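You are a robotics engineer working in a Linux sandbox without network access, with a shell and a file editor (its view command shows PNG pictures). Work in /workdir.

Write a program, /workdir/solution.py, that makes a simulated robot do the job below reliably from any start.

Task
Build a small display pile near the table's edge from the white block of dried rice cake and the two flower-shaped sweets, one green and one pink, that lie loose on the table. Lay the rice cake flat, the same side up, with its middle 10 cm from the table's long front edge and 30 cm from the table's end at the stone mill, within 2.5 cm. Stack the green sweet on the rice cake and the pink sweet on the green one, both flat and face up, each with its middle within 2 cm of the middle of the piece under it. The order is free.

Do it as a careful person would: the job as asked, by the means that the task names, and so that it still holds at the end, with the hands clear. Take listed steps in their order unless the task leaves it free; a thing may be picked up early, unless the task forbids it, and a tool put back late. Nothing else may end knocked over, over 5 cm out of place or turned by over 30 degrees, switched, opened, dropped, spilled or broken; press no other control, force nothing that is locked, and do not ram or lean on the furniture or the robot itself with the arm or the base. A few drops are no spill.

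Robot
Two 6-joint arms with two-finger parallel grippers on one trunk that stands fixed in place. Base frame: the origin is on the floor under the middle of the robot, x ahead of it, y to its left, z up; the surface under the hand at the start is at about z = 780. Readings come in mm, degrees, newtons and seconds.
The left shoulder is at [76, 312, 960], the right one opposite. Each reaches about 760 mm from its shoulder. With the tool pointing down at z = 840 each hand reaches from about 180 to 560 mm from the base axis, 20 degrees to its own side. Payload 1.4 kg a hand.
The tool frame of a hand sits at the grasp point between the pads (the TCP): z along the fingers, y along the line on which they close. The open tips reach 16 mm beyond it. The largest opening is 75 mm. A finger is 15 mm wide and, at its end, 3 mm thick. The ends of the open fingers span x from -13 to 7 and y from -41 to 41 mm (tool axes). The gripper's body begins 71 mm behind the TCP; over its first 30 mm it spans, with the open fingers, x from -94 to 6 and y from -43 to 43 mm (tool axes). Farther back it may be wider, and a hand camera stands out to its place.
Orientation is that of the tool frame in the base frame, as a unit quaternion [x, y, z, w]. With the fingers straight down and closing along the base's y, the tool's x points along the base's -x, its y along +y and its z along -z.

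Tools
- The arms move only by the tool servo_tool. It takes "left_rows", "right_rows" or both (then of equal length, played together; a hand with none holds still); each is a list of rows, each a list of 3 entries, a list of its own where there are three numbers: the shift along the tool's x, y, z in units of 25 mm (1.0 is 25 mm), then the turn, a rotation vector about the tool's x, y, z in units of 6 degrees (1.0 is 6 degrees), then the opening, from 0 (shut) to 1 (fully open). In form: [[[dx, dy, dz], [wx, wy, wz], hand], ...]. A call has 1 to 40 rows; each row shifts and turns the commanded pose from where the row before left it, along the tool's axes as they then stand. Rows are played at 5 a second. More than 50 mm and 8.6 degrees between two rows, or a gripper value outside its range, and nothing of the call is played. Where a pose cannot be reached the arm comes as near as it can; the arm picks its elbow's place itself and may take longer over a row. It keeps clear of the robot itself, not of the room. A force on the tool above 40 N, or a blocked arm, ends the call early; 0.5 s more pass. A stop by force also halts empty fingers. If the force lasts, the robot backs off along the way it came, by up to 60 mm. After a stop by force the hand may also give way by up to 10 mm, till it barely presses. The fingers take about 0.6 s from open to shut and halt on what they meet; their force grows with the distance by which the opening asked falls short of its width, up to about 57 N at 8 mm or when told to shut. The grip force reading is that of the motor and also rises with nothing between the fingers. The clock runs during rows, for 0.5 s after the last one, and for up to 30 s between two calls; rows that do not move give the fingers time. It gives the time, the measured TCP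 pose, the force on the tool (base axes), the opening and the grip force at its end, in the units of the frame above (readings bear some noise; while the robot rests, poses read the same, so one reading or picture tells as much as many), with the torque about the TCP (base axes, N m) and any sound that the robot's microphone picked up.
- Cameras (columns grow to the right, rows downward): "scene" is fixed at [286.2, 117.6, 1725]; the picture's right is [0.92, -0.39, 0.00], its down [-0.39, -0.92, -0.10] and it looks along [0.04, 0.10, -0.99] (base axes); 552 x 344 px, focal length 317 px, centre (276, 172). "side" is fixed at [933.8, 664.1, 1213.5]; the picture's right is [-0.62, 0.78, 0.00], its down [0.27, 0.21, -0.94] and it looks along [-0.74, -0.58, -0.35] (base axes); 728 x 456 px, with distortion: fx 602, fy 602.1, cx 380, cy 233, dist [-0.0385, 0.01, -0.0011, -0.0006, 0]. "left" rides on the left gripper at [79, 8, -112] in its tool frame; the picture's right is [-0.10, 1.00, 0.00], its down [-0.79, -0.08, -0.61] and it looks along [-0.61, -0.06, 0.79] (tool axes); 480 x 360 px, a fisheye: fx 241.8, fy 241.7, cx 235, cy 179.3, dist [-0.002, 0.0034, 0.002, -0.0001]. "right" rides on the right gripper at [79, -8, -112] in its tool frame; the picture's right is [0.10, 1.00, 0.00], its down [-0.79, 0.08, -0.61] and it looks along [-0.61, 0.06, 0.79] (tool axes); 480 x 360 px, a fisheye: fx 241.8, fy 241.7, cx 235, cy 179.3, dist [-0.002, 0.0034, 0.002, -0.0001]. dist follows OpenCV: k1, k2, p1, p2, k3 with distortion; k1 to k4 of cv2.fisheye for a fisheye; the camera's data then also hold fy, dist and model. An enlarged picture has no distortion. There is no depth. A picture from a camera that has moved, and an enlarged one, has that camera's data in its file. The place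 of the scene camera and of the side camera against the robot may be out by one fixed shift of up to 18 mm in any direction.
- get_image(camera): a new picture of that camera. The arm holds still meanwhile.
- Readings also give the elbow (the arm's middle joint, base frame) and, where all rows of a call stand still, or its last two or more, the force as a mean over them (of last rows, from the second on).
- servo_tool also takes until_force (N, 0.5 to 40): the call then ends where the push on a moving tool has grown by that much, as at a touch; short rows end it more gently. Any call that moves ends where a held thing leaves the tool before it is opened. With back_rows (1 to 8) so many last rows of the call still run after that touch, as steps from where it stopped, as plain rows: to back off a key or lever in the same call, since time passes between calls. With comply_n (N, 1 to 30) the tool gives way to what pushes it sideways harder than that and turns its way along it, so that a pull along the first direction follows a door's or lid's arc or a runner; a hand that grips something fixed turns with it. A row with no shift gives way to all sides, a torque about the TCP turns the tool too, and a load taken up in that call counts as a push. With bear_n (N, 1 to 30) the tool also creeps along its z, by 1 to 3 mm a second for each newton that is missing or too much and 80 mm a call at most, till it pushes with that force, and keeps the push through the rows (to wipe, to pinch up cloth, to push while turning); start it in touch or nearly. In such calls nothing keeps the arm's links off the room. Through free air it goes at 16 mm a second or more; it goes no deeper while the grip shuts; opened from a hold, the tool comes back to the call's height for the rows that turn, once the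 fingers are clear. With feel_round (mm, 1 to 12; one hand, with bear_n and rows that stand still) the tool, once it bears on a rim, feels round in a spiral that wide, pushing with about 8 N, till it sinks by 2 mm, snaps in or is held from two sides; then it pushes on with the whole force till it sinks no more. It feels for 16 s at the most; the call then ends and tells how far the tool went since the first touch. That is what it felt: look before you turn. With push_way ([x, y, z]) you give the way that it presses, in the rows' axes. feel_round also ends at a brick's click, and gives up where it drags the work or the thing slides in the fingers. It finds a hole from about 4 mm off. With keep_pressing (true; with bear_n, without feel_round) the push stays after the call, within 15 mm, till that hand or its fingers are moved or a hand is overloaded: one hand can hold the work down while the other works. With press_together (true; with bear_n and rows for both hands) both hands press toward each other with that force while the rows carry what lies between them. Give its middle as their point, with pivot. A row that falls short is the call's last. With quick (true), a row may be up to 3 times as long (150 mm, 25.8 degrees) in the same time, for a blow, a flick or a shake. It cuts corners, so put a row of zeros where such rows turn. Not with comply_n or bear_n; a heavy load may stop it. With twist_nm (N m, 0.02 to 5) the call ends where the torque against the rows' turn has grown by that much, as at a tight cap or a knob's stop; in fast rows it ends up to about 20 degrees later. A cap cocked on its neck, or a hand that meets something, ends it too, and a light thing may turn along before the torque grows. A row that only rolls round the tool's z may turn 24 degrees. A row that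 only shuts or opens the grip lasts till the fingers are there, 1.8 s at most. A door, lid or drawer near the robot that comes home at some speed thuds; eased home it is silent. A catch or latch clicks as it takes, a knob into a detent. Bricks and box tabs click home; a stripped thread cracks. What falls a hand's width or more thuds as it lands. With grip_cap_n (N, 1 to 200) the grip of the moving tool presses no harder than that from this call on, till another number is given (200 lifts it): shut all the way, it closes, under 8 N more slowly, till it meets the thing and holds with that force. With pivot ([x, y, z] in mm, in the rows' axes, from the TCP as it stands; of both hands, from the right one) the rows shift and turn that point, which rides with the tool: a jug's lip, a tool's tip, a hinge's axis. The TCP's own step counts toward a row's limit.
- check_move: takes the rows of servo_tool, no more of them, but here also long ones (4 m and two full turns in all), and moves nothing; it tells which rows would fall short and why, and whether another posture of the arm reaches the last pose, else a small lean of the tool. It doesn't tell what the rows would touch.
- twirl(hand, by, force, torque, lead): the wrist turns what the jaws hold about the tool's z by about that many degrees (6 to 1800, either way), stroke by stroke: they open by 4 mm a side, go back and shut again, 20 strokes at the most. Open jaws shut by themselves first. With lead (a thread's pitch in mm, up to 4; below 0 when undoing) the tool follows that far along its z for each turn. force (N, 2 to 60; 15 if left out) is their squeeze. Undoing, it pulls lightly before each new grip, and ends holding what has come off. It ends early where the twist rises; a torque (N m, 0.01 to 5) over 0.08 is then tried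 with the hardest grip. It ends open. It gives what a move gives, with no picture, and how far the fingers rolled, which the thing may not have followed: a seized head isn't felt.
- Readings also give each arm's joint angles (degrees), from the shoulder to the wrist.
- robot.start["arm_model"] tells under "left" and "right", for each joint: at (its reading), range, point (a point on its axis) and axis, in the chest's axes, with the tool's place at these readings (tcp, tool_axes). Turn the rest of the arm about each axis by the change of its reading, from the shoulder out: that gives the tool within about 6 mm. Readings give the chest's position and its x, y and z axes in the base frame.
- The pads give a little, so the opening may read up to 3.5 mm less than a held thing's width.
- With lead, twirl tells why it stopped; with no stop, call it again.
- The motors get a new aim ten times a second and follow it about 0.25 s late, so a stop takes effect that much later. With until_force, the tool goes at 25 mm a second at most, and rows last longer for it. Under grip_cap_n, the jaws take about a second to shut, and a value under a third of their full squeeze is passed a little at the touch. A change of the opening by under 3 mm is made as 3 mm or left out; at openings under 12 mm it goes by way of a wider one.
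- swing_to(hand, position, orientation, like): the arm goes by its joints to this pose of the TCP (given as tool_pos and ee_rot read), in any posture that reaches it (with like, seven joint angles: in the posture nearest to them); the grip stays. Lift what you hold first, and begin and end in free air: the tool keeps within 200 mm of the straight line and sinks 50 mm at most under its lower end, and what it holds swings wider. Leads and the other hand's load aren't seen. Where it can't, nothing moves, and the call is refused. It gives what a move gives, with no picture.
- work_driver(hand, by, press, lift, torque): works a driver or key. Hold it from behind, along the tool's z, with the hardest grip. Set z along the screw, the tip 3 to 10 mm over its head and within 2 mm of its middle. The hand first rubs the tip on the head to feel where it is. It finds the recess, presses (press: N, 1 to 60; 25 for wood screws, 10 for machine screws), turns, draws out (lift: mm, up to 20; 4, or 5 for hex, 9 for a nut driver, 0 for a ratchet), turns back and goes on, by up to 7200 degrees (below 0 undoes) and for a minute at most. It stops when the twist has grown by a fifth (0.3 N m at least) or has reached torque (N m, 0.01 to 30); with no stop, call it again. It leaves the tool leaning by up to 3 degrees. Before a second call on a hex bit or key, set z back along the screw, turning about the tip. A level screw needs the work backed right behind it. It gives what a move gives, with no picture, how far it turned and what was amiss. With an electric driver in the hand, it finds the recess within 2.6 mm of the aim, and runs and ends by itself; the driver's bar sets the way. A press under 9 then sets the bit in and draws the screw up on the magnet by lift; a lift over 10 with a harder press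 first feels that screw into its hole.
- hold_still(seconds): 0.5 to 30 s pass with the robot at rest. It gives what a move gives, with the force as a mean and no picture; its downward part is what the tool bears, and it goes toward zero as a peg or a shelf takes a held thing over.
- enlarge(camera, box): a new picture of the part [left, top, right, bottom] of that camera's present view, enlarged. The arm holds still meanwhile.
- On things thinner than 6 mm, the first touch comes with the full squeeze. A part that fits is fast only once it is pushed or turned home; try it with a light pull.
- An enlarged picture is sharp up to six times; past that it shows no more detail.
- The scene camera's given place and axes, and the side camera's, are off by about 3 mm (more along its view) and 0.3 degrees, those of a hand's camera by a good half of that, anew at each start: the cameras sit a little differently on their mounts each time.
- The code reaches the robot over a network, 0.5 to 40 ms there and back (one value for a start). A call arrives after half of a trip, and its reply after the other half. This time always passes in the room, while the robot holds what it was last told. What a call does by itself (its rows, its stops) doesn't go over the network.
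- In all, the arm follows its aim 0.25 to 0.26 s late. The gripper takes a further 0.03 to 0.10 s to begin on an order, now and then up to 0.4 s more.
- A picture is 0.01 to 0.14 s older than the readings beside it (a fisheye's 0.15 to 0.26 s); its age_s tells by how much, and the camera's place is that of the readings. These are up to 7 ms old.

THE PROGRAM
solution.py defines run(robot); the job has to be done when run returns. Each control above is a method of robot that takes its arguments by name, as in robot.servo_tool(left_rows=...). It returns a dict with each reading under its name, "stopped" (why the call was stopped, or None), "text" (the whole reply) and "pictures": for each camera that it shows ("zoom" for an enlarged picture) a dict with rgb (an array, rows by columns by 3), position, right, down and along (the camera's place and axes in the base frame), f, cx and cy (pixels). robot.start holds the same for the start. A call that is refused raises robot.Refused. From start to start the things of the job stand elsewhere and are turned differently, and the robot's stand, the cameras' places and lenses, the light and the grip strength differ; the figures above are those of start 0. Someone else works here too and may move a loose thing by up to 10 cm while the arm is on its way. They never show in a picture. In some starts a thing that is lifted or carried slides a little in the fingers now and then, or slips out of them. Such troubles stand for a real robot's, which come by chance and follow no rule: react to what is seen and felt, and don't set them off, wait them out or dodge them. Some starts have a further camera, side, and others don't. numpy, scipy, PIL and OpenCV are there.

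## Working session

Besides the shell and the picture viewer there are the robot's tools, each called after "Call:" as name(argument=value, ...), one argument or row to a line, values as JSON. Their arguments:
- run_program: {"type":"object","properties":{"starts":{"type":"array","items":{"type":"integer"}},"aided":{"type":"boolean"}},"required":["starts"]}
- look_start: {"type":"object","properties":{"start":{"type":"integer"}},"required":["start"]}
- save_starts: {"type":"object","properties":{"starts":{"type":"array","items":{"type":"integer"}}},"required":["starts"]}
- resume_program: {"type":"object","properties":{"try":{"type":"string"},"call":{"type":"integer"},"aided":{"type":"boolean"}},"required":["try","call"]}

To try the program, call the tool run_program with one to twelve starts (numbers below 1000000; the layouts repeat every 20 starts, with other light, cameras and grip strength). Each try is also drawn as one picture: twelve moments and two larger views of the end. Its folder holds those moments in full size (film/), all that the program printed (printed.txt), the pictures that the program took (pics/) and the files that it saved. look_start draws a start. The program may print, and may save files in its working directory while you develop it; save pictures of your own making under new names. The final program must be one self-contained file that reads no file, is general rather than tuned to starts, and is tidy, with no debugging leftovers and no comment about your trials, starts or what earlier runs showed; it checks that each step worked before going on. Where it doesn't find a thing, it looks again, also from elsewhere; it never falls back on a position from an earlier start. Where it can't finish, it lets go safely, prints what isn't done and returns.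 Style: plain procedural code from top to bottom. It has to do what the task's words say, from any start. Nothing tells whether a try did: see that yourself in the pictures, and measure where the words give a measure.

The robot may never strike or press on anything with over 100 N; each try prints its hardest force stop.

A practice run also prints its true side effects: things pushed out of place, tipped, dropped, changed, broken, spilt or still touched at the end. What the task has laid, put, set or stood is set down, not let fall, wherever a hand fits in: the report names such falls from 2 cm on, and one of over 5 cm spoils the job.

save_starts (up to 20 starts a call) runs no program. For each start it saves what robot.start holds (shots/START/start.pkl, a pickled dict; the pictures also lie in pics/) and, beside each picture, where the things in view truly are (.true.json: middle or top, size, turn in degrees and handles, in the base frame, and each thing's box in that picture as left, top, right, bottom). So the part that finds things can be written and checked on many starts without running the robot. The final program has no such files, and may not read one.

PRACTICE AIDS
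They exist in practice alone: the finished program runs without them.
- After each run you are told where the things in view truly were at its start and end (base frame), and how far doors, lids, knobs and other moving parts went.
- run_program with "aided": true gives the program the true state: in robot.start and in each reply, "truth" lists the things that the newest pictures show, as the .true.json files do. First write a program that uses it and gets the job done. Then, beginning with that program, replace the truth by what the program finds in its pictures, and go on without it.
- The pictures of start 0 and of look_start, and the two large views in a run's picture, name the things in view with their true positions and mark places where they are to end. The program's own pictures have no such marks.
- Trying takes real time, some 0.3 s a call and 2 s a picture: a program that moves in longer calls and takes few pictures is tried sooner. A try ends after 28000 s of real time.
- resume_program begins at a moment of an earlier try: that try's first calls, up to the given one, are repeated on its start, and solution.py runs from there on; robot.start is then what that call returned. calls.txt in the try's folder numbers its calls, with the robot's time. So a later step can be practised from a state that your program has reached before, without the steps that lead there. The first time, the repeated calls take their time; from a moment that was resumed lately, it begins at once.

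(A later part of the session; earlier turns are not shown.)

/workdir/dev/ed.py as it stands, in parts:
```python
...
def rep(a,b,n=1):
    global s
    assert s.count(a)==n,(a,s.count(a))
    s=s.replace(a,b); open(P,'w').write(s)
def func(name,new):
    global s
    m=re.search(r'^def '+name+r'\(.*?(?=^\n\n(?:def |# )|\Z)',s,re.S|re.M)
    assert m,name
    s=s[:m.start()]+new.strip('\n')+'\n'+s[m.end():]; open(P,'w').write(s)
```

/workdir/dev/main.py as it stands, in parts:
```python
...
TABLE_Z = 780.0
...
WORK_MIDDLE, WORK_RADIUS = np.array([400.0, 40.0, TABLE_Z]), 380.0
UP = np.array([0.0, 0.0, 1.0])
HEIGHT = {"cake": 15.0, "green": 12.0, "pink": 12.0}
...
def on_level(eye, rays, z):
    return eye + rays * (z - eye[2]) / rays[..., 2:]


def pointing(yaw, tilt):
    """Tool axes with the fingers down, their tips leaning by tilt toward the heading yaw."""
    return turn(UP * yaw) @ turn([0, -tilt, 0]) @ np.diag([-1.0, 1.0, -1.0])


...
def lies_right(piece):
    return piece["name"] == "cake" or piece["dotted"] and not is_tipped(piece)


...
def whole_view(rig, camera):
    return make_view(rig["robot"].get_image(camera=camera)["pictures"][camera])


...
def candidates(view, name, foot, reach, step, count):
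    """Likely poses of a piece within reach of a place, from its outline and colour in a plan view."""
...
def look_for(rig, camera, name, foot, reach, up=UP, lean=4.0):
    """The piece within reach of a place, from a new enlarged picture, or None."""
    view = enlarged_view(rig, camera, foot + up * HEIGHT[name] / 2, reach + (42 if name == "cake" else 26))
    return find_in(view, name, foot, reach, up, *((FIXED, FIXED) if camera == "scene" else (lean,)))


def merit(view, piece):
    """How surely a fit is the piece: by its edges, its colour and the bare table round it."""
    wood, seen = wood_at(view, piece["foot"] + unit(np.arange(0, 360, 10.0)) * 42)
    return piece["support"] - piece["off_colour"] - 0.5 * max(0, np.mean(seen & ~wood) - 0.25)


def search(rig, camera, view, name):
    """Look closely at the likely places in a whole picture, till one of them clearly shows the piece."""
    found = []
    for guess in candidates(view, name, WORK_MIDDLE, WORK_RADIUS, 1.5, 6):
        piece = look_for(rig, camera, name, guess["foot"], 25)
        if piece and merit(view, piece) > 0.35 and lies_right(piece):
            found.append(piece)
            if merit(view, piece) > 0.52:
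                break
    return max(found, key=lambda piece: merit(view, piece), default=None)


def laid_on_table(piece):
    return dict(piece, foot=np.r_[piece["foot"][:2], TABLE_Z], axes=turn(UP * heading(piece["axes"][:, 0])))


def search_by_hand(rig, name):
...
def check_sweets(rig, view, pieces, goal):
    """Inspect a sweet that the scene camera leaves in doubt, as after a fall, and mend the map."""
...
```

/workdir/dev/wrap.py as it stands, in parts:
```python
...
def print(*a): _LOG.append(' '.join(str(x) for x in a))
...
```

```bash
cd /workdir; sed -n 330,660p dev/main.py
```

```text
        place = np.array([x, SIDE[hand] * 130, TABLE_Z + 170])
        move(rig, hand, place, pointing(-SIDE[hand] * 15, tilt), FULL_OPENING)
        piece = search(rig, hand, whole_view(rig, hand), name)
        park(rig, hand)
        if piece:
            return laid_on_table(piece)
    return None


def fits_at_any_slant(view, name, place):
    """The poses that fit a sweet near a place in a hand's picture, however it lies."""
    middle = top_of(candidates(view, name, place + UP * 8, 55, 0.7, 1)[0]) - UP * 3
    sight = (view["position"] - middle) / norm(view["position"] - middle)
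    ups = [UP] + [turn(unit(way) * slope) @ UP for slope in (38, 65, 90) for way in range(0, 360, 30)]
    fits = [find_in(view, name, middle - up * 6, 22, up, 8.0) for up in ups if up @ sight > 0.35]
    return [fit for fit in fits if fit and fit["support"] > 0.58 and fit["axes"][:, 2] @ sight > 0.35]


def inspect(rig, name, place):
    """Look at a sweet from one side after another, till it is clear how it lies. Gives the best fit, or None."""
    fits = []
    for hand in sorted(SIDE, key=lambda hand: -SIDE[hand] * place[1]):
        for swing in (0, -55, 55):
            yaw = azimuth(rig, hand, place) + swing
            pose = drawn_back(place, yaw, 25, 90), pointing(yaw, 22)
            if joint_margin(rig, hand, *pose) > 3:
                move(rig, hand, *pose, FULL_OPENING)
                fits += fits_at_any_slant(enlarged_view(rig, hand, place + UP * 20, 80), name, place)
            if fits and best_fit(fits)["support"] > 0.7:
                park(rig, hand)
                return best_fit(fits)
        park(rig, hand)
    return best_fit(fits)


def on_pile(rig, view, sweet, cake):
    """A sweet from the scene camera, put at its level on the pile if it shows over the cake."""
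    name = sweet["name"]
    level = HEIGHT["cake"] + HEIGHT["green"] * (name == "pink" and "green" in rig["seated"])
    top = on_level(view["position"], top_of(sweet) - view["position"], TABLE_Z + level + HEIGHT[name])
    return dict(sweet, foot=top - UP * HEIGHT[name]) if distance_to(cake, top) < 6 else sweet


def check_sweets(rig, view, pieces, goal):
    """Inspect a sweet that the scene camera leaves in doubt, as after a fall, and mend the map."""
    cake = pieces["cake"]
    for name, other in (("pink", "green"), ("green", "pink")):
        sweet = pieces.get(name)
        if not sweet:
            hints = [hint["foot"] for hint in candidates(view, name, WORK_MIDDLE, WORK_RADIUS, 1.5, 4)
                     if hint["likeness"] > 0.1 and -FROM_FRONT < hint["foot"][0] - goal[0] < 170
                     and not (other in pieces and apart(hint["foot"], pieces[other]["foot"]) < 12)]
            hints += [plan["ended_at"] for plan in rig["failed"][name][-1:]]
            sweet = hints and inspect(rig, name, hints[0])
            if sweet and lies_right(sweet):
                sweet = laid_on_table(sweet)
                mapped = look_for(rig, "scene", name, sweet["foot"], 35)
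                sweet = on_pile(rig, view, dict(mapped, dotted=True), cake) if mapped else sweet
        elif name not in rig["seated"] and (sweet["support"] < 0.75 or distance_to(cake, sweet["foot"]) < 20):
            seen = inspect(rig, name, sweet["foot"])
            sweet = seen if seen and not lies_right(seen) else sweet
        if sweet:
            pieces[name] = sweet
            if is_raised(sweet) or not lies_right(sweet):
                return


def survey(rig):
    """A picture from the scene camera and the pieces in it."""
    view = whole_view(rig, "scene")
    cake = search(rig, "scene", view, "cake") or search_by_hand(rig, "cake")
    if not cake:
        return view, {}
    pieces = {"cake": cake}
    for name in ("pink", "green"):
        sweet = search(rig, "scene", view, name)
        if sweet:
            pieces[name] = on_pile(rig, view, sweet, cake)
            if name == "pink" and name in rig["seated"] and is_raised(pieces[name]):
                break
    return view, pieces


# Measuring the table

def wood_at(view, points):
    """Which of the points show bare wood, and which are in the picture at all."""
    warmth = view["rgb"][..., 0].astype(np.float32) - view["rgb"][..., 2]
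    pixels = project(view, points)
    seen = in_picture(view, pixels)
    return seen & (sample(warmth, pixels) > 0.45 * np.percentile(warmth, 90)), seen


def table_edge(view, axis, farthest):
    """Points on the straight border where the table begins along x (axis 0) or along y (axis 1)."""
    grid = plan_grid([400, -150], 500, 2.0, TABLE_Z)
    wood, seen = wood_at(view, grid)
    labels = cv2.connectedComponents(wood.astype(np.uint8), connectivity=4)[1]
    table = labels == np.bincount(labels[wood], minlength=1).argmax()
    if axis:
        grid, table, seen = grid.swapaxes(0, 1), table.T, seen.T
    first, lanes = table.argmax(0), np.arange(len(grid))
    points = grid[first, lanes] - np.eye(3)[axis]
    points = points[(first > 5) & seen[first - 5, lanes] & (points[:, 0] < farthest)]
    best = points[:0]
    for slope in np.arange(-0.25, 0.25, 0.005) if len(points) else ():
        offsets = points[:, axis] - slope * points[:, 1 - axis]
        close = np.abs(offsets[:, None] - offsets) < 2.0
        best = max(best, points[close[close.sum(1).argmax()]], key=len)
    return best if len(best) >= 40 else None


def end_by_hand(rig, inward, along, front, pieces):
    """Where the table ends along its front edge, from the right hand's camera.

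    The front edge and the pieces, whose places are mapped, tell where that camera truly is.
    """
    ends, weights = [], []
    for x, y, yaw in ((70, -200, 10), (50, -150, 0), (60, -250, 20), (90, -220, 0)):
        move(rig, "right", np.array([front + x, y, TABLE_Z + 190]), pointing(yaw, 0), 0)
        view = whole_view(rig, "right")
        eye, front_points, end_points = view["position"], table_edge(view, 0, front + 80), table_edge(view, 1, front + 220)
        pairs = [(look_for(rig, "right", name, piece["foot"], 60), piece) for name, piece in pieces.items()]
        pairs = [(top_of(seen), top_of(mapped)) for seen, mapped in pairs if seen]
        if front_points is None or end_points is None or not pairs:
            continue

        def misses(p):
            def place(points, z):
                return on_level(eye + p[:3], (points - eye) @ turn(p[3:6]).T, z)
            return np.concatenate([p[:6] / [20, 20, 8, 5, 5, 5],
                                   (place(front_points, TABLE_Z) @ inward - front) * 2 / len(front_points)**0.5,
                                   (place(end_points, TABLE_Z) @ along - p[6]) * 2 / len(end_points)**0.5]
                                  + [place(seen, mapped[2]) - mapped for seen, mapped in pairs])

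        fit = least_squares(misses, np.r_[np.zeros(6), end_points[:, 1].mean()])
        if fit.cost < 15:
            ends.append(fit.x[6])
            weights.append(1 / np.linalg.inv(fit.jac.T @ fit.jac)[6, 6])
    park(rig, "right")
    return np.average(ends, weights=weights) if ends else None


def find_goal(rig, view, pieces):
    """The place for the cake's middle in the scene camera's map, or None. The surer it is, the more leeway."""
    front_points = table_edge(view, 0, 650)
    if front_points is None:
        return None
    inward = unit(-np.degrees(np.arctan(np.polyfit(front_points[:, 1], front_points[:, 0], 1)[0])))
    along = np.cross(UP, inward)
    front = np.mean(front_points @ inward)
    end_points = table_edge(view, 1, front + 340)
    if end_points is not None and np.std(end_points @ along) < 2:
        end, rig["leeway"] = np.mean(end_points @ along), 10
    else:
        end, rig["leeway"] = end_by_hand(rig, inward, along, front, pieces), 6
    return None if end is None else inward * (front + FROM_FRONT) + along * (end + FROM_END) + UP * TABLE_Z


# Moving the arms

def tool_pose(rig, hand):
    """The pinch point and the tool's axes, as read."""
    axes = Rotation.from_quat(rig["read"][hand + "_ee_rot"]).as_matrix()
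    return np.array(rig["read"][hand + "_tool_pos"]) + axes @ PINCH, axes


def rows_between(start, end, opening, stride, swing_step):
    """Rows that lead straight from one pose (pinch point, axes) to another."""
    shift = (end[0] - end[1] @ PINCH) - (start[0] - start[1] @ PINCH)
    swing = turn_of(start[1].T @ end[1])
    count = int(min(34, max(norm(shift) / stride, norm(swing) / swing_step))) + 1
    return [[(shift @ start[1] @ turn(swing * i / count) / count / 25).tolist(), (swing / count / 6).tolist(),
             float(opening / FULL_OPENING)] for i in range(count)]


def move(rig, hand, pinch, axes, opening=None, stride=35.0, rest=1, **options):
    """Go straight to a pose. The way is taken from the readings, so a repeat makes up for the arm's lag."""
    if opening is not None:
        rig["opening"][hand] = opening
    rows = rows_between(tool_pose(rig, hand), (pinch, axes), rig["opening"][hand], stride, 7.0)
    rows += [[[0, 0, 0], [0, 0, 0], rows[-1][2]]] * rest
    rig["read"] = rig["robot"].servo_tool(**{hand + "_rows": rows}, **options)
    return not rig["read"]["stopped"] and norm(tool_pose(rig, hand)[0] - pinch) < 30


def set_fingers(rig, hand, opening, **options):
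    move(rig, hand, *tool_pose(rig, hand), opening, rest=5, **options)


def rise_to(rig, hand, z):
    """Go straight up till the pinch point is at a height."""
    for _ in range(3):
        pinch, axes = tool_pose(rig, hand)
        if pinch[2] > z - 4:
            break
        if not move(rig, hand, pinch + UP * (z - pinch[2]), axes, stride=20.0):
            return False
    return True


def park(rig, hand):
    """Take an empty hand up and out of the scene camera's view."""
    rise_to(rig, hand, TABLE_Z + 65)
    pinch, axes = tool_pose(rig, hand)
    if pinch[2] < TABLE_Z + 130:
        outward, tilt = azimuth(rig, hand, pinch), np.degrees(np.arccos(-axes[2, 2]))
        move(rig, hand, drawn_back(pinch, outward, tilt, 85), pointing(outward, tilt))
    place = np.array([280.0, SIDE[hand] * 520.0, TABLE_Z + 210])
    move(rig, hand, place, pointing(SIDE[hand] * 45, 0), FULL_OPENING, stride=45.0, grip_cap_n=GRIP_N["cake"])


# Choosing a hand and a grasp

def azimuth(rig, hand, point):
    return heading(point - rig["robot"].start["arm_model"][hand]["point"][0])


def joint_margin(rig, hand, pinch, axes):
    """How far the joints stay from their stops and the elbow from stretched or folded; below 0 if out of reach."""
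    start = rig["robot"].start
    model = {key: np.array(value, float) for key, value in start["arm_model"][hand].items()}
    target = pinch - axes @ PINCH - start["chest position"]
    angles = np.array([model["axis"][0, 2] * azimuth(rig, hand, pinch), 40, 0, 80, 50, 90, 0])
    for _ in range(12):
        spin, tool, joints = np.eye(3), np.zeros(3), []
        for point, axis, change in zip(model["point"], model["axis"], angles - model["at"]):
            point, axis = spin @ point + tool, spin @ axis
            joints.append((point, axis))
            swing = turn(axis * change)
            spin, tool = swing @ spin, swing @ (tool - point) + point
        tool = spin @ model["tcp"] + tool
        miss = np.r_[target - tool, turn_of(axes @ model["tool_axes"] @ spin.T)]
        if norm(miss) < 2:
            margins = np.minimum(angles - model["range"][:, 0], model["range"][:, 1] - angles)
            return min(np.delete(margins, 2).min(), (angles[3] - 30) / 2, 158 - angles[3])
        points, ways = np.array(joints).swapaxes(0, 1)
        step = np.linalg.lstsq(np.hstack([np.radians(np.cross(ways, tool - points)), ways]).T, miss, rcond=None)[0]
        angles = angles + step / max(1, np.abs(step).max() / 25)
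    return -1


def posture_cost(rig, hand, foot, yaw, tilt):
    """How awkward it is to work at a place with this hand, heading and tilt."""
    outward = azimuth(rig, hand, foot)
    margin = min(joint_margin(rig, hand, foot + spare, pointing(yaw, tilt)) for spare in (UP * 10, UP * 45 + unit(outward) * 18))
    return np.inf if margin < 0 else max(0, 14 - margin)**2 / 20 + ((yaw - outward) / 45)**2


def way_in(rig, plan, foot):
    """The two poses by which a hand comes to look at a piece."""
    outward, yaw, tilt = azimuth(rig, plan["hand"], foot), plan["yaw"], plan["tilt"]
    return [(drawn_back(foot, outward, tilt, 135), pointing(outward, tilt)),
            (drawn_back(foot, yaw, plan["approach"], 80), pointing(yaw, tilt))]


def clears_body(rig, plan, foot, target):
    """Whether the robot lets the arm work at both places, with some room to spare toward its body."""
    hand, tilt, spare = plan["hand"], plan["tilt"], np.array([-22.0, 0.0, 10.0])
    poses = [tool_pose(rig, hand), *way_in(rig, plan, foot),
             (foot + spare, pointing(plan["yaw"], tilt)), (target + spare, pointing(plan["place_yaw"], plan["place_tilt"]))]
    rows = [row for start, end in zip(poses, poses[1:]) for row in rows_between(start, end, FULL_OPENING, 300, 60)]
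    return not any("fall short" in key for key in rig["robot"].check_move(**{hand + "_rows": rows}))


def grip_width(piece, axes):
    if piece["name"] != "cake":
        return 2 * (PETAL_AT + PETAL_RADIUS) - 2
    return 2 * CAKE_HALF[np.abs(axes[:, 1] @ piece["axes"][:, :2]).argmax()]


def opening_for(width):
    return min(FULL_OPENING, width + 22)


def crowding_cost(view, piece, others, yaw):
    """How near the open fingers come to other things when they go down round a piece."""
    width = grip_width(piece, pointing(yaw, 0))
    sideways = np.array([width / 2 + 7, opening_for(width) / 2 + 4])
    points = np.array([piece["foot"] + unit(yaw) * x + unit(yaw + 90) * y
                       for x in (-8, 0, 8) for y in np.r_[sideways, -sideways]])
    beside = [other for other in others if top_of(other)[2] > piece["foot"][2] + 4]
    gap = min((distance_to(other, points).min() for other in beside), default=np.inf)
    return max(0, 12 - gap)**2 / 4 + 6 * np.mean(~wood_at(view, points)[0]) * (not is_raised(piece))


def holds(piece):
    """The ways to take a piece and lay it face up: the hand's heading, its tilt before and after, and a cost.

    The approach is the tilt of the hand's way down, which has to keep the piece's seen side in view.
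    """
    up = piece["axes"][:, 2]
    if is_tipped(piece):
        yaws = heading(up) + np.array([0, 180])
    else:
        yaws = heading(piece["axes"][:, 0]) + np.arange(0, 360, GRASP_STEP[piece["name"]])
    if lies_right(piece):
        return [{"yaw": yaw, "tilt": tilt, "place_tilt": tilt, "approach": tilt, "cost": ((tilt - 15) / 8)**2}
                for yaw in yaws for tilt in TILTS if tilt > 0]
    ways = []
    for yaw, tilt, place_tilt in itertools.product(yaws, TILTS, TILTS):
        slope = np.degrees(np.arctan2(-up @ unit(yaw), up[2]))
        left = abs(wrapped(slope + 180 * (not piece["dotted"]) + place_tilt - tilt))
        if tilt > -20 and -57 < tilt + CAMERA_TILT - slope < 84:
            ways.append({"yaw": yaw, "tilt": tilt, "place_tilt": place_tilt, "approach": max(tilt, slope - 50),
                         "cost": (max(0, left - 20) / 10)**2 + ((tilt - 15) / 15)**2 + ((place_tilt - 10) / 15)**2})
    return ways


def lift_for(piece, others, target):
    """How high a piece is lifted to pass over what lies in its way; a pile at the target is seen to later."""
    way = np.linspace(piece["foot"], target, 40)
    tops = [top_of(other)[2] for other in others
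            if distance_to(other, way).min() < 55 and distance_to(other, target) > 0]
    bottom = TABLE_Z if is_tipped(piece) else piece["foot"][2]
    return max(tops + [bottom]) - bottom + 16 + apart(piece["foot"], target) / 35


def plan_carry(rig, view, piece, others, target):
    """The best hand, headings and tilts for taking a piece to a target, or None if no hand can."""
    plans, foot = [], piece["foot"]
    nudge = piece["name"] == "cake" and apart(foot, target) < 45
    for hand in SIDE:
        here, there = azimuth(rig, hand, foot), azimuth(rig, hand, target)
        placings = {tilt: min((posture_cost(rig, hand, target, yaw, tilt) + abs(yaw) / 90, yaw)
                              for yaw in (there, there / 2, 0.0, there + 90)) for tilt in TILTS}
        for hold in holds(piece):
            yaw, tilt = here + wrapped(hold["yaw"] - here), hold["tilt"]
            place_cost, place_yaw = placings[hold["place_tilt"]]
            if abs(yaw - here) > 115 or place_cost == np.inf:
                continue
```

```bash
cd /workdir; sed -n 660,960p dev/main.py; cat dev/wrap.py dev/ed.py dev/build.sh
```

```text
                continue
            cost = hold["cost"] + place_cost + posture_cost(rig, hand, foot, yaw, tilt)
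            cost += crowding_cost(view, piece, others, yaw)
            if piece["name"] == "cake" and grip_width(piece, pointing(yaw, 0)) < 50:
                cost += 8  # held by its ends it gives more, and so it bears a squeeze better
            cost += sum(1 + (tilt == old["tilt"]) + (abs(yaw - old["yaw"]) < 18)
                        for old in rig["failed"][piece["name"]] if old["hand"] == hand)
            plans.append(dict(hold, cost=cost, hand=hand, yaw=yaw, place_yaw=yaw if nudge else place_yaw))
    for plan in sorted(plans, key=lambda plan: plan["cost"]):
        if plan["cost"] < np.inf and clears_body(rig, plan, foot, target):
            return dict(plan, lift=lift_for(piece, others, target))
    return None


def free_spot(view, pieces, goal):
    """Bare table between the arms, away from the pieces and from the goal."""
    spots = plan_grid([goal[0] + 15, 0], 180, 15.0, TABLE_Z).reshape(-1, 3)
    spots = spots[np.abs(spots[:, 0] - goal[0] - 15) < 65]
    ring = np.vstack([unit(np.arange(0, 360, 30.0)) * radius for radius in (20, 45)])
    room = np.min([distance_to(piece, spots) for piece in pieces.values()] + [norm(spots - goal, axis=1) - 50], axis=0)
    cost = (norm(spots[:, :2] - [370, 0], axis=1) + 8 * np.maximum(0, 60 - room)
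            + 300 * np.mean(~wood_at(view, spots[:, None] + ring)[0], axis=1))
    return spots[cost.argmin()]


# Picking up and setting down

def grasp_pose(piece, tilt, near):
    """The pinch point and tool axes that grasp a piece, turned as little as possible from the axes near."""
    up = piece["axes"][:, 2]
    if is_tipped(piece):
        axes = max((pointing(heading(up) + yaw, tilt) for yaw in (0, 180)), key=lambda a: np.sum(a * near))
        return piece["foot"] + up * (HEIGHT[piece["name"]] / 2 + 2) + UP * 3, axes
    axes = max((piece["axes"] @ pointing(yaw, tilt) for yaw in range(0, 360, GRASP_STEP[piece["name"]])),
               key=lambda a: np.sum(a * near))
    return piece["foot"] + up * (TIP_GAP - up @ axes @ (TIP - PINCH)), axes


def reach_round(rig, plan, mapped, opening):
    """Bring the open fingers round a mapped piece. Gives the piece as the hand sees it, or None if that failed."""
    hand, name, tilt = plan["hand"], mapped["name"], plan["tilt"]
    for pinch, axes in way_in(rig, plan, mapped["foot"]):
        move(rig, hand, pinch, axes, opening, stride=40.0)
    piece = look_for(rig, hand, name, mapped["foot"], 55, mapped["axes"][:, 2])
    if not piece:
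        return None
    # The arm's frame and the map disagree a little; a greater difference means that the piece was moved.
    last_drift, rig["drift"][hand] = rig["drift"][hand], piece["foot"] - mapped["foot"]
    if min(apart(rig["drift"][hand], last_drift), apart(piece["foot"], mapped["foot"])) > 35:
        return None
    pinch, axes = grasp_pose(piece, tilt, tool_pose(rig, hand)[1])
    forces, lined_up = [], False
    for gap in (40, 16, 16, 16, 0, 0, 0, 0):
        if gap and lined_up:
            continue
        up = UP if is_tipped(piece) else piece["axes"][:, 2]
        aim = drawn_back(pinch + up * min(gap, 16), plan["yaw"], plan["approach"], max(gap - 16, 0))
        if not move(rig, hand, aim, axes, stride=12.0 if gap else 5.0):
            return None
        forces.append(rig["read"][hand + "_wrist_force"][2])
        if gap or tilt < 40 or is_tipped(piece):  # else the camera would see a flat piece almost edge on
            piece = look_for(rig, hand, name, piece["foot"], 14, piece["axes"][:, 2], 4.0 if gap > 16 else FIXED)
        if not piece:
            return None
        pinch, axes = grasp_pose(piece, tilt, axes)
        miss = np.abs(pointing(0, tilt) @ axes.T @ (tool_pose(rig, hand)[0] - pinch))
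        lined_up = gap == 16 and miss[1] < 4
        touching = gap == 0 and forces[-1] > max(forces[:2]) + 2.2
        if np.all(miss < ([7, 8, 5] if touching else [3.5, 4.5, 1.7])):
            break
    if touching:
        ease_off(rig, hand, up)
    return piece if np.all(miss < [7, 8, 5]) else None


def holding(rig, hand, width):
    return 0.7 * width < rig["read"][hand + "_gripper_width"] < width + 5


def held_piece(rig, hand, view, grip):
    """The piece in the fingers as a picture shows it; grip is that piece in the tool's frame and is updated."""
    pinch, axes = tool_pose(rig, hand)
    fits = [fit_piece(view, dict(grip, foot=pinch + axes @ (grip["foot"] + [slide, 0, 0]), axes=axes @ grip["axes"]), 8, 5)
            for slide in (0, -5, 5, -10, 10)]
    best = best_fit(fits)
    if best["support"] > 0.5:
        grip.update(foot=(best["foot"] - pinch) @ axes, axes=axes.T @ best["axes"])
    return dict(best, foot=pinch + axes @ grip["foot"], axes=axes @ grip["axes"])


def lower(rig, hand, up, depth):
    """Go down in small steps by a depth, or till the held piece bears lightly on something. Tells if it does."""
    start, sunk, forces = tool_pose(rig, hand)[0], [0.0], []
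    while sunk[-1] < depth - 0.5 and len(sunk) < depth + 7:
        pinch, axes = tool_pose(rig, hand)
        if not move(rig, hand, pinch - up * min(2.0, depth - sunk[-1] + 0.5), axes, rest=3):
            break
        sunk.append((start - tool_pose(rig, hand)[0]) @ up)
        forces.append(rig["read"][hand + "_wrist_force"][2])
        stalled = len(sunk) > 4 and sunk[-1] - sunk[-4] < 1.3
        if forces[-1] > (2.5 if stalled else min(6.0, np.median(forces[:-2] or [2.0]) + 2.2)):
            return True
    return False


def ease_off(rig, hand, up):
    """Lift the hand by a hair, so that its fingertips don't drag on what is under them."""
    start = tool_pose(rig, hand)[0]
    for _ in range(5):
        pinch, axes = tool_pose(rig, hand)
        if (pinch - start) @ up > 1.2:
            break
        move(rig, hand, pinch + up * 2.5, axes, rest=2)


def bring_over(rig, plan, grip, width, seat, below):
    """Carry the held piece low over the table to just above a seat, found anew on the piece below if there is one.

    Gives the seat, the upward direction there and the gap that is left, or None if that failed.
    """
    hand = plan["hand"]
    pinch, axes = tool_pose(rig, hand)
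    foot = pinch + axes @ grip["foot"]
    axes = turn(UP * wrapped(plan["place_yaw"] - plan["yaw"])) @ axes
    up, low = axes @ grip["axes"][:, 2], foot[2] + plan["lift"]
    stages = [np.r_[seat[:2], max(low, seat[2] + 22) if below else low]]
    if below and apart(foot, seat) > 110:
        stages.insert(0, np.r_[(seat + (foot - seat) * 85 / apart(foot, seat))[:2], low])
    for stage in stages:
        aim = stage - axes @ grip["foot"]
        if not (rise_to(rig, hand, aim[2]) and holding(rig, hand, width) and move(rig, hand, aim, axes, stride=20.0)):
            return None
    for look, gap in enumerate((14, 7, 7, 7) if below else (18,)):
        if not holding(rig, hand, width):
            return None
        reach = 40 if below and look == 0 else 12
        view = enlarged_view(rig, hand, (seat + tool_pose(rig, hand)[0]) / 2, reach + 45)
        held = held_piece(rig, hand, view, grip)
        base = below and look < 2 and find_in(view, below, seat - up * HEIGHT[below], reach, up, FIXED if look else 4.0)
        seat = top_of(base) if base else seat
        if look == 0:
            if below and not base:
                return None
            up = base["axes"][:, 2] if base else up
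            axes = turn(np.degrees(np.cross(held["axes"][:, 2], up))) @ tool_pose(rig, hand)[1]
        elif look > 1 and norm(np.cross(held["foot"] - seat, up)) < 4:
            break
        if not move(rig, hand, seat + up * gap - axes @ grip["foot"], axes, stride=8.0):
            return None
    pinch, axes = tool_pose(rig, hand)
    return seat, up, (pinch + axes @ grip["foot"] - seat) @ up


def well_seated(rig, hand, name, seat, up):
    """Lift the open hand off a piece and see whether that lies flat on its seat."""
    rise_to(rig, hand, seat[2] + 45)
    piece = look_for(rig, hand, name, seat, 14)
    return bool(piece) and apart(piece["foot"], seat) < 12 and abs((piece["foot"] - seat) @ up) < 7 and (
        piece["axes"][:, 2] @ up > np.cos(np.radians(8)))


def take_hold(rig, plan, mapped, width):
    """Shut the fingers gently on a mapped piece. Gives the piece as the hand saw it, or None if it isn't held."""
    piece = reach_round(rig, plan, mapped, opening_for(width))
    if not piece:
        return None
    set_fingers(rig, plan["hand"], 0, grip_cap_n=GRIP_N[piece["name"]])
    if holding(rig, plan["hand"], width):
        return piece
    set_fingers(rig, plan["hand"], opening_for(width))
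    return None


def carry(rig, plan, mapped, target, below):
    """Take a piece to a mapped target and set it down there; where that fails, put it back. Tells if it worked."""
    hand, name = plan["hand"], mapped["name"]
    width = grip_width(mapped, pointing(plan["yaw"], 0))
    piece = take_hold(rig, plan, mapped, width)
    if not piece:
        return False
    pinch, axes = tool_pose(rig, hand)
    squeeze = np.diag([1, min(1, (rig["read"][hand + "_gripper_width"] + 1) / width), 1])
    grip = {"name": name, "foot": (piece["foot"] - pinch) @ axes * [1, 0, 1], "axes": squeeze @ axes.T @ piece["axes"]}
    over = bring_over(rig, plan, grip, width, target + rig["drift"][hand], below)
    if not holding(rig, hand, width):
        return False
    if over:
        seat, up, gap = over
        if lower(rig, hand, up, gap - RELEASE_GAP if below else gap + 25) and below:
            ease_off(rig, hand, up)
    else:
        rise_to(rig, hand, max(pinch[2] + 25, target[2] + 35))
        move(rig, hand, np.r_[pinch[:2], tool_pose(rig, hand)[0][2]], axes, stride=20.0)
        lower(rig, hand, UP, tool_pose(rig, hand)[0][2] - pinch[2] + 2)
    set_fingers(rig, hand, opening_for(width))
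    if over and (name == "cake" or below and well_seated(rig, hand, name, seat, up)):
        rig["seated"].add(name)
    return bool(over)


def turn_over(rig, plan, mapped, target):
    """Take a tipped sweet to a target, turn it toward face up and let it settle there. Tells if it was held."""
    hand, width = plan["hand"], grip_width(mapped, pointing(plan["yaw"], 0))
    if not take_hold(rig, plan, mapped, width):
        return False
    z = tool_pose(rig, hand)[0][2]
    rise_to(rig, hand, z + plan["lift"] + 8)
    for height in (plan["lift"] + 8, 22):
        move(rig, hand, np.r_[target[:2], z + height], pointing(plan["place_yaw"], plan["place_tilt"]), stride=20.0)
        if not holding(rig, hand, width):
            return False
    lower(rig, hand, UP, 55)
    ease_off(rig, hand, UP)
    set_fingers(rig, hand, opening_for(width))
    return True


# The job

def next_step(rig, pieces, goal):
    """The piece to move next, its target (None for any free spot) and the piece to set it on; None when all is done."""
    cake, green, pink = (pieces.get(name) for name in ("cake", "green", "pink"))
    for sweet in (pink, green):
        if sweet and not lies_right(sweet):
            return sweet["name"], None, None
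    stacked = [sweet for sweet in (pink, green) if sweet and is_raised(sweet)]
    tolerance = rig["leeway"] + 2 * min(rig["cake_moves"], 3) + 5 * bool(stacked)
    cake_placed = "cake" in rig["seated"] and apart(cake["foot"], goal) < tolerance
    if stacked:
        top = stacked[0]
        sound = cake_placed and top["name"] in rig["seated"] and apart(top["foot"], cake["foot"]) < 12 + 5 * (top is pink)
        if top is pink:
            return None if sound and "green" in rig["seated"] else ("pink", None, None)
        if sound:
            return "pink", top_of(green), "green"
        return ("green", top_of(cake), "cake") if cake_placed else ("green", None, None)
    if cake_placed:
        return "green", top_of(cake), "cake"
    for sweet in (pink, green):
        if sweet and apart(sweet["foot"], goal) < 75:
            return sweet["name"], None, None
    return "cake", goal, None


def take_step(rig, view, pieces, goal, name, target, below):
    """Move a piece to its target, by way of a free spot if no one hand reaches both places well."""
    piece, others = pieces[name], [other for key, other in pieces.items() if key != name]
    plan = None if target is None else plan_carry(rig, view, piece, others, target)
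    if not plan or plan["cost"] > 14:
        spot = free_spot(view, pieces, goal)
        relay = plan_carry(rig, view, piece, others, spot)
        if relay and (not plan or relay["cost"] < plan["cost"] - 6 and apart(spot, piece["foot"]) > 110):
            plan, target, below = relay, spot, None
    if not plan:
        return False
    rig["seated"].discard(name)
    if carry(rig, plan, piece, target, below) if lies_right(piece) else turn_over(rig, plan, piece, target):
        rig["cake_moves"] += target is goal
    else:
        rig["failed"][name].append(dict(plan, ended_at=np.r_[tool_pose(rig, plan["hand"])[0][:2], TABLE_Z]))
    park(rig, plan["hand"])
    return True


def run(robot):
    rig = {"robot": robot, "read": robot.start, "seated": set(), "cake_moves": 0, "leeway": 0,
           "opening": {hand: FULL_OPENING for hand in SIDE},
           "drift": {hand: np.zeros(3) for hand in SIDE}, "failed": {name: [] for name in HEIGHT},
           "lenses": {camera: make_view(robot.start["pictures"][camera]) for camera in ("scene", *SIDE)}}
    for hand in SIDE:
        pinch, axes = tool_pose(rig, hand)
        lens = rig["lenses"][hand]
        lens["position"], lens["axes"] = (lens["position"] - pinch) @ axes, axes.T @ lens["axes"]
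    for hand in SIDE:
        park(rig, hand)

    goal, setbacks = None, []
    for _ in range(24):
        if len(setbacks) == 3:
            break
        view, pieces = survey(rig)
        if pieces and goal is None:
            goal = find_goal(rig, view, pieces)
        if not pieces or goal is None:
            setbacks.append("the table's edges weren't found" if pieces else "the rice cake wasn't found")
            continue
        check_sweets(rig, view, pieces, goal)
        step = next_step(rig, pieces, goal)
        if step is None:
            print("The pile is built.")
            return
        name = step[0]
        piece = pieces.get(name) or search_by_hand(rig, name)
        if not piece:
            setbacks.append(f"the {name} sweet wasn't found")
        elif not take_step(rig, view, dict(pieces, **{name: piece}), goal, *step):
            setbacks.append(f"no hand reaches the {name} piece")
    print("The pile isn't finished:", setbacks[-1] if setbacks else "the pieces didn't stay where they were put")


# ---- development logging ----
import pickle as _pk, traceback as _tb
_STACK = []; _LOG = []; _PICS = []; _run = run; _print = print
np.set_printoptions(suppress=True, precision=1, linewidth=200)
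def print(*a): _LOG.append(' '.join(str(x) for x in a))
def _short(x):
    if isinstance(x, dict):
        if 'foot' in x and 'name' in x:
            return f"{x['name']} {x['foot']} up{np.degrees(x['axes'][:2,2])} yaw{heading(x['axes'][:,0]):.0f} s{x.get('support',0):.2f} c{x.get('off_colour',0):.2f} d{int(x.get('dotted',0))}"
        if 'cost' in x: return str({k: (round(float(v),1) if k != 'hand' else v) for k, v in x.items()})
        return '{..}'
    if isinstance(x, (list, tuple)): return '[' + ', '.join(_short(y) for y in x) + ']'
    return str(x)
def _truth(r):
    return [(t['name'][:6], np.array(t['centre']), round(t.get('yaw', 0))) for t in r.get('truth', []) if 'cake' in t['name'] or 'sweet' in t['name']]
class _Robot:
    def __init__(s, r): s.r = r; s.start = r.start; s.Refused = r.Refused; s.n = 0; s.truth = None
    def __getattr__(s, k):
        def f(**a):
            out = getattr(s.r, k)(**a); s.n += 1
            if k == 'servo_tool':
                h = 'left' if 'left_rows' in a else 'right'
                print(f"#{s.n} t{out['time']} {h[0]} rows{len(a[h+'_rows'])} {np.array(out[h+'_tool_pos'])} F{out[h+'_wrist_force']} w{out[h+'_gripper_width']} g{out[h+'_grip_force']} j{np.round(out[h+'_joint angles']).astype(int).tolist()}", out['stopped'] or '', [l for l in out['text'].split('\n') if 'sound' in l or 'heard' in l or 'short' in l] or '')
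            else:
                print(f'#{s.n} {k}', a, _truth(out) or ''); s.truth = out.get('truth')
                for p in out.get('pictures', {}).values(): p['n'] = s.n
            return out
        return f
def _logged(name):
    fn = globals()[name]
    def g(*a, **k):
        _STACK.append(name); out = fn(*a, **k); _STACK.pop()
        if _STACK[-1:] == ['fits_at_any_slant']: return out
        keep = out
        if name == 'fits_at_any_slant': out = best_fit(out)
        print('  >', name, _short(out))
        if name in ('find_in', 'held_piece', 'fits_at_any_slant'):
            v = a[0] if name != 'held_piece' else a[2]
            _PICS.append(dict(fn=name, view={q: w for q, w in v.items() if q != 'tint'}, args=a[1:] if name != 'held_piece' else a[3:], out=out))
        return keep
    globals()[name] = g
for _n in ('find_in', 'held_piece', 'plan_carry', 'find_goal', 'end_by_hand', 'reach_round', 'bring_over', 'carry', 'free_spot', 'search_by_hand', 'next_step', 'well_seated', 'lower', 'ease_off', 'inspect', 'fits_at_any_slant', 'turn_over'):
    if _n in globals(): _logged(_n)
def run(robot):
    try: _run(_Robot(robot))
    except Exception: print(_tb.format_exc()); _print('CRASH', _tb.format_exc()[-400:])
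    open('dbg.txt', 'w').write('\n'.join(_LOG)); _pk.dump(_PICS, open('fits.pkl', 'wb'))
    _print(len(_LOG), 'lines;', _LOG[-1][:150])
import re
P='/workdir/dev/main.py'
s=open(P).read()
def rep(a,b,n=1):
    global s
    assert s.count(a)==n,(a,s.count(a))
    s=s.replace(a,b); open(P,'w').write(s)
def func(name,new):
    global s
    m=re.search(r'^def '+name+r'\(.*?(?=^\n\n(?:def |# )|\Z)',s,re.S|re.M)
    assert m,name
    s=s[:m.start()]+new.strip('\n')+'\n'+s[m.end():]; open(P,'w').write(s)
#!/bin/bash
cd /workdir; cat dev/main.py $1 dev/wrap.py > solution.py; python -m py_compile solution.py && wc -l dev/main.py
```

```bash
cd /workdir; cp dev/main.py dev/main_030.py; cd dev && python - <<'E'
from ed import *
func('search','''
def search(rig, camera, view, name):
    """Look closely at the likely places in a whole picture, till one of them clearly shows the piece."""
    places = [guess["foot"] for guess in candidates(view, name, WORK_MIDDLE, WORK_RADIUS, 1.5, 6)]
    if name in rig["expected"]:
        ray = rig["expected"][name] + UP * HEIGHT[name] - view["position"]
        places.insert(0, on_level(view["position"], ray, TABLE_Z + HEIGHT[name]) - UP * HEIGHT[name])
    found = []
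    for place in places:
        piece = look_for(rig, camera, name, place, 25)
        if piece and merit(view, piece) > 0.35 and lies_right(piece):
            found.append(piece)
            if merit(view, piece) > 0.52:
                break
    return max(found, key=lambda piece: merit(view, piece), default=None)
''')
rep('''        rig["cake_moves"] += target is goal
''','''        rig["cake_moves"] += target is goal
        rig["expected"][name] = target
''')
rep('''        check_sweets(rig, view, pieces, goal)
''','''        check_sweets(rig, view, pieces, goal)
        rig["expected"] = {name: piece["foot"] for name, piece in pieces.items()}
''')
rep('''"seated": set(), "cake_moves": 0, "leeway": 0,
''','''"seated": set(), "expected": {}, "cake_moves": 0, "leeway": 0,
''')
rep('''pointing(yaw, 0), 0)
        view = whole_view(rig, "right")''','''pointing(yaw, 0), 0, rest=6)
        view = whole_view(rig, "right")''')
E
cd /workdir; cat dev/err.py; python dev/score.py 030; python dev/err.py 030; for r in 026 027 028 029; do python dev/score.py $r | grep EBH; done; ls runs | tail -30
```

```text
import sys,re,glob,numpy as np,json
np.set_printoptions(suppress=True,precision=1)
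def arr(s): return np.array([float(x) for x in s.replace(',',' ').split()])
for run in sys.argv[1:]:
  for d in sorted(glob.glob(f'/workdir/runs/{run}_start*'),key=lambda d:int(d.split('start')[1])):
    L=open(d+'/dbg.txt').read().split('\n')
    s=int(d.split('start')[1])
    T=json.load(open(glob.glob(f'/workdir/shots/{s%20}/pics/*scene.true.json')[0]))
    T=T if isinstance(T,list) else T.get('things',T)
    strip=[t for t in T if 'strip' in t['name']][0]; c=strip.get('top',strip.get('centre')); tg=np.array([c[0]-40,c[1]-450])
    goal=arr([l for l in L if '> find_goal [' in l][0].split('[')[1].split(']')[0])[:2]
    hist=[];cam=None;tr=None
    for l in L:
        if 'get_image' in l or ' enlarge ' in l:
            cam=re.search(r"camera': '(\w)",l).group(1)
            m=re.search(r"dried ', array\(\[([^\]]*)\]",l)
            if m: tr=arr(m.group(1))[:2]
        if '> find_in cake' in l and cam=='s':
            m=arr(l.split('[')[1].split(']')[0])[:2]
            if not hist or np.linalg.norm(hist[-1]-(m-goal))>1.5: hist.append(m-goal)
            last=(m,tr)
    ge=goal+last[1]-last[0]-tg if last[1] is not None else None
    print(run,s,'EBH' if any('end_by_hand' in l for l in L) else '   ','goal err',ge,'placed',[h.round().tolist() for h in hist if np.linalg.norm(h)<60])
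708 cake:l15 cake:l15 green:l15 pink:r15 None 
710 cake:r15 green:r15 pink:r15 None 
712 cake:l22!R! cake:l22 cake:l22 green:r30 pink:r15 None 
713 pink*:l15 cake:l22!R! cake:r15 green:r15 pink:r15 None 
714 cake:r22 green:r22 pink:r15 green green green 
715 EBH cake:l15 green:r15 pink:r15 None 
716 EBH cake:l30 green:r30 pink:r22 None 
717 EBH cake:r22!R! cake:l22!R! cake:r15 green:r15 pink:r15 None 
718 EBH cake:l22 cake:l22 green:l22 pink:r15 None 
719 cake:l15!R! cake:l22 green:l15 pink:r15 None 
725 cake:l22!R! cake:r15 cake:r15 green:r15 pink:r15 None 
740 EBH cake:l22!R! cake:l22 cake:l22 green:r22 pink:l22!B! [I up[-3.3_-2.6]s0.84] pink*:l45>-38T [I up[37.9_42.9]s0.72] pink*:l5>45T pink:r22 None {'stopped in row 6 (left hand): the held thing left '}
030 708     goal err [-1.7 -0.1] placed [[-19.0, -2.0], [3.0, 8.0]]
030 710     goal err [-2.7 -0.7] placed [[-7.0, 7.0]]
030 712     goal err [-1. -1.] placed [[11.0, 8.0], [3.0, -4.0]]
030 713     goal err [ 0.4 -0.6] placed [[-0.0, -1.0], [-1.0, 3.0]]
030 714     goal err [-1.9  0.9] placed [[5.0, -5.0]]
030 715 EBH goal err [-0.5  5.9] placed [[3.0, 6.0]]
030 716 EBH goal err [ 0.5 14.3] placed [[6.0, 2.0]]
030 717 EBH goal err [-0.9  0.1] placed [[-3.0, 2.0]]
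030 718 EBH goal err [0.7 1.4] placed [[-16.0, -3.0], [-3.0, 6.0]]
030 719     goal err [-0.4  0.1] placed [[0.0, 7.0]]
030 725     goal err [-1.1 -0.3] placed [[-12.0, 8.0], [5.0, 7.0]]
030 740 EBH goal err [-1.   2.3] placed [[12.0, 7.0], [4.0, -4.0]]
103 EBH cake:l22!R!R 
256 EBH cake:l30!R!R 
709 EBH cake:l30!R! cake:r38 green:l30 pink:r15 None 
027_start706
027_start707
027_start708
027_start709
027_start710
027_start711
028_start720
028_start722
028_start723
028_start724
028_start727
028_start728
029_start721
029_start725
029_start729
029_start730
029_start731
029_start733
030_start708
030_start710
030_start712
030_start713
030_start714
030_start715
030_start716
030_start717
030_start718
030_start719
030_start725
030_start740
```

```bash
cd /workdir/dev && python - <<'E'
from ed import *
rep('''rig["expected"] = {name: piece["foot"] for name, piece in pieces.items()}''','''rig["expected"].update({name: piece["foot"] for name, piece in pieces.items()})''')
E
cat > p_ebh.py <<'E'


_ls = least_squares
def least_squares(f, x0):
    r = _ls(f, x0)
    print('EBHFIT', np.round(r.x, 1).tolist(), 'cost', round(r.cost, 1), 'sd', round(np.linalg.inv(r.jac.T @ r.jac)[6, 6]**0.5, 1))
    return r
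def check_sweets(*a): raise SystemExit
_run0 = run
def run(robot):
    try: _run0(robot)
    except SystemExit: pass
E
cd /workdir; dev/build.sh dev/p_ebh.py
```

```text
963 dev/main.py
```

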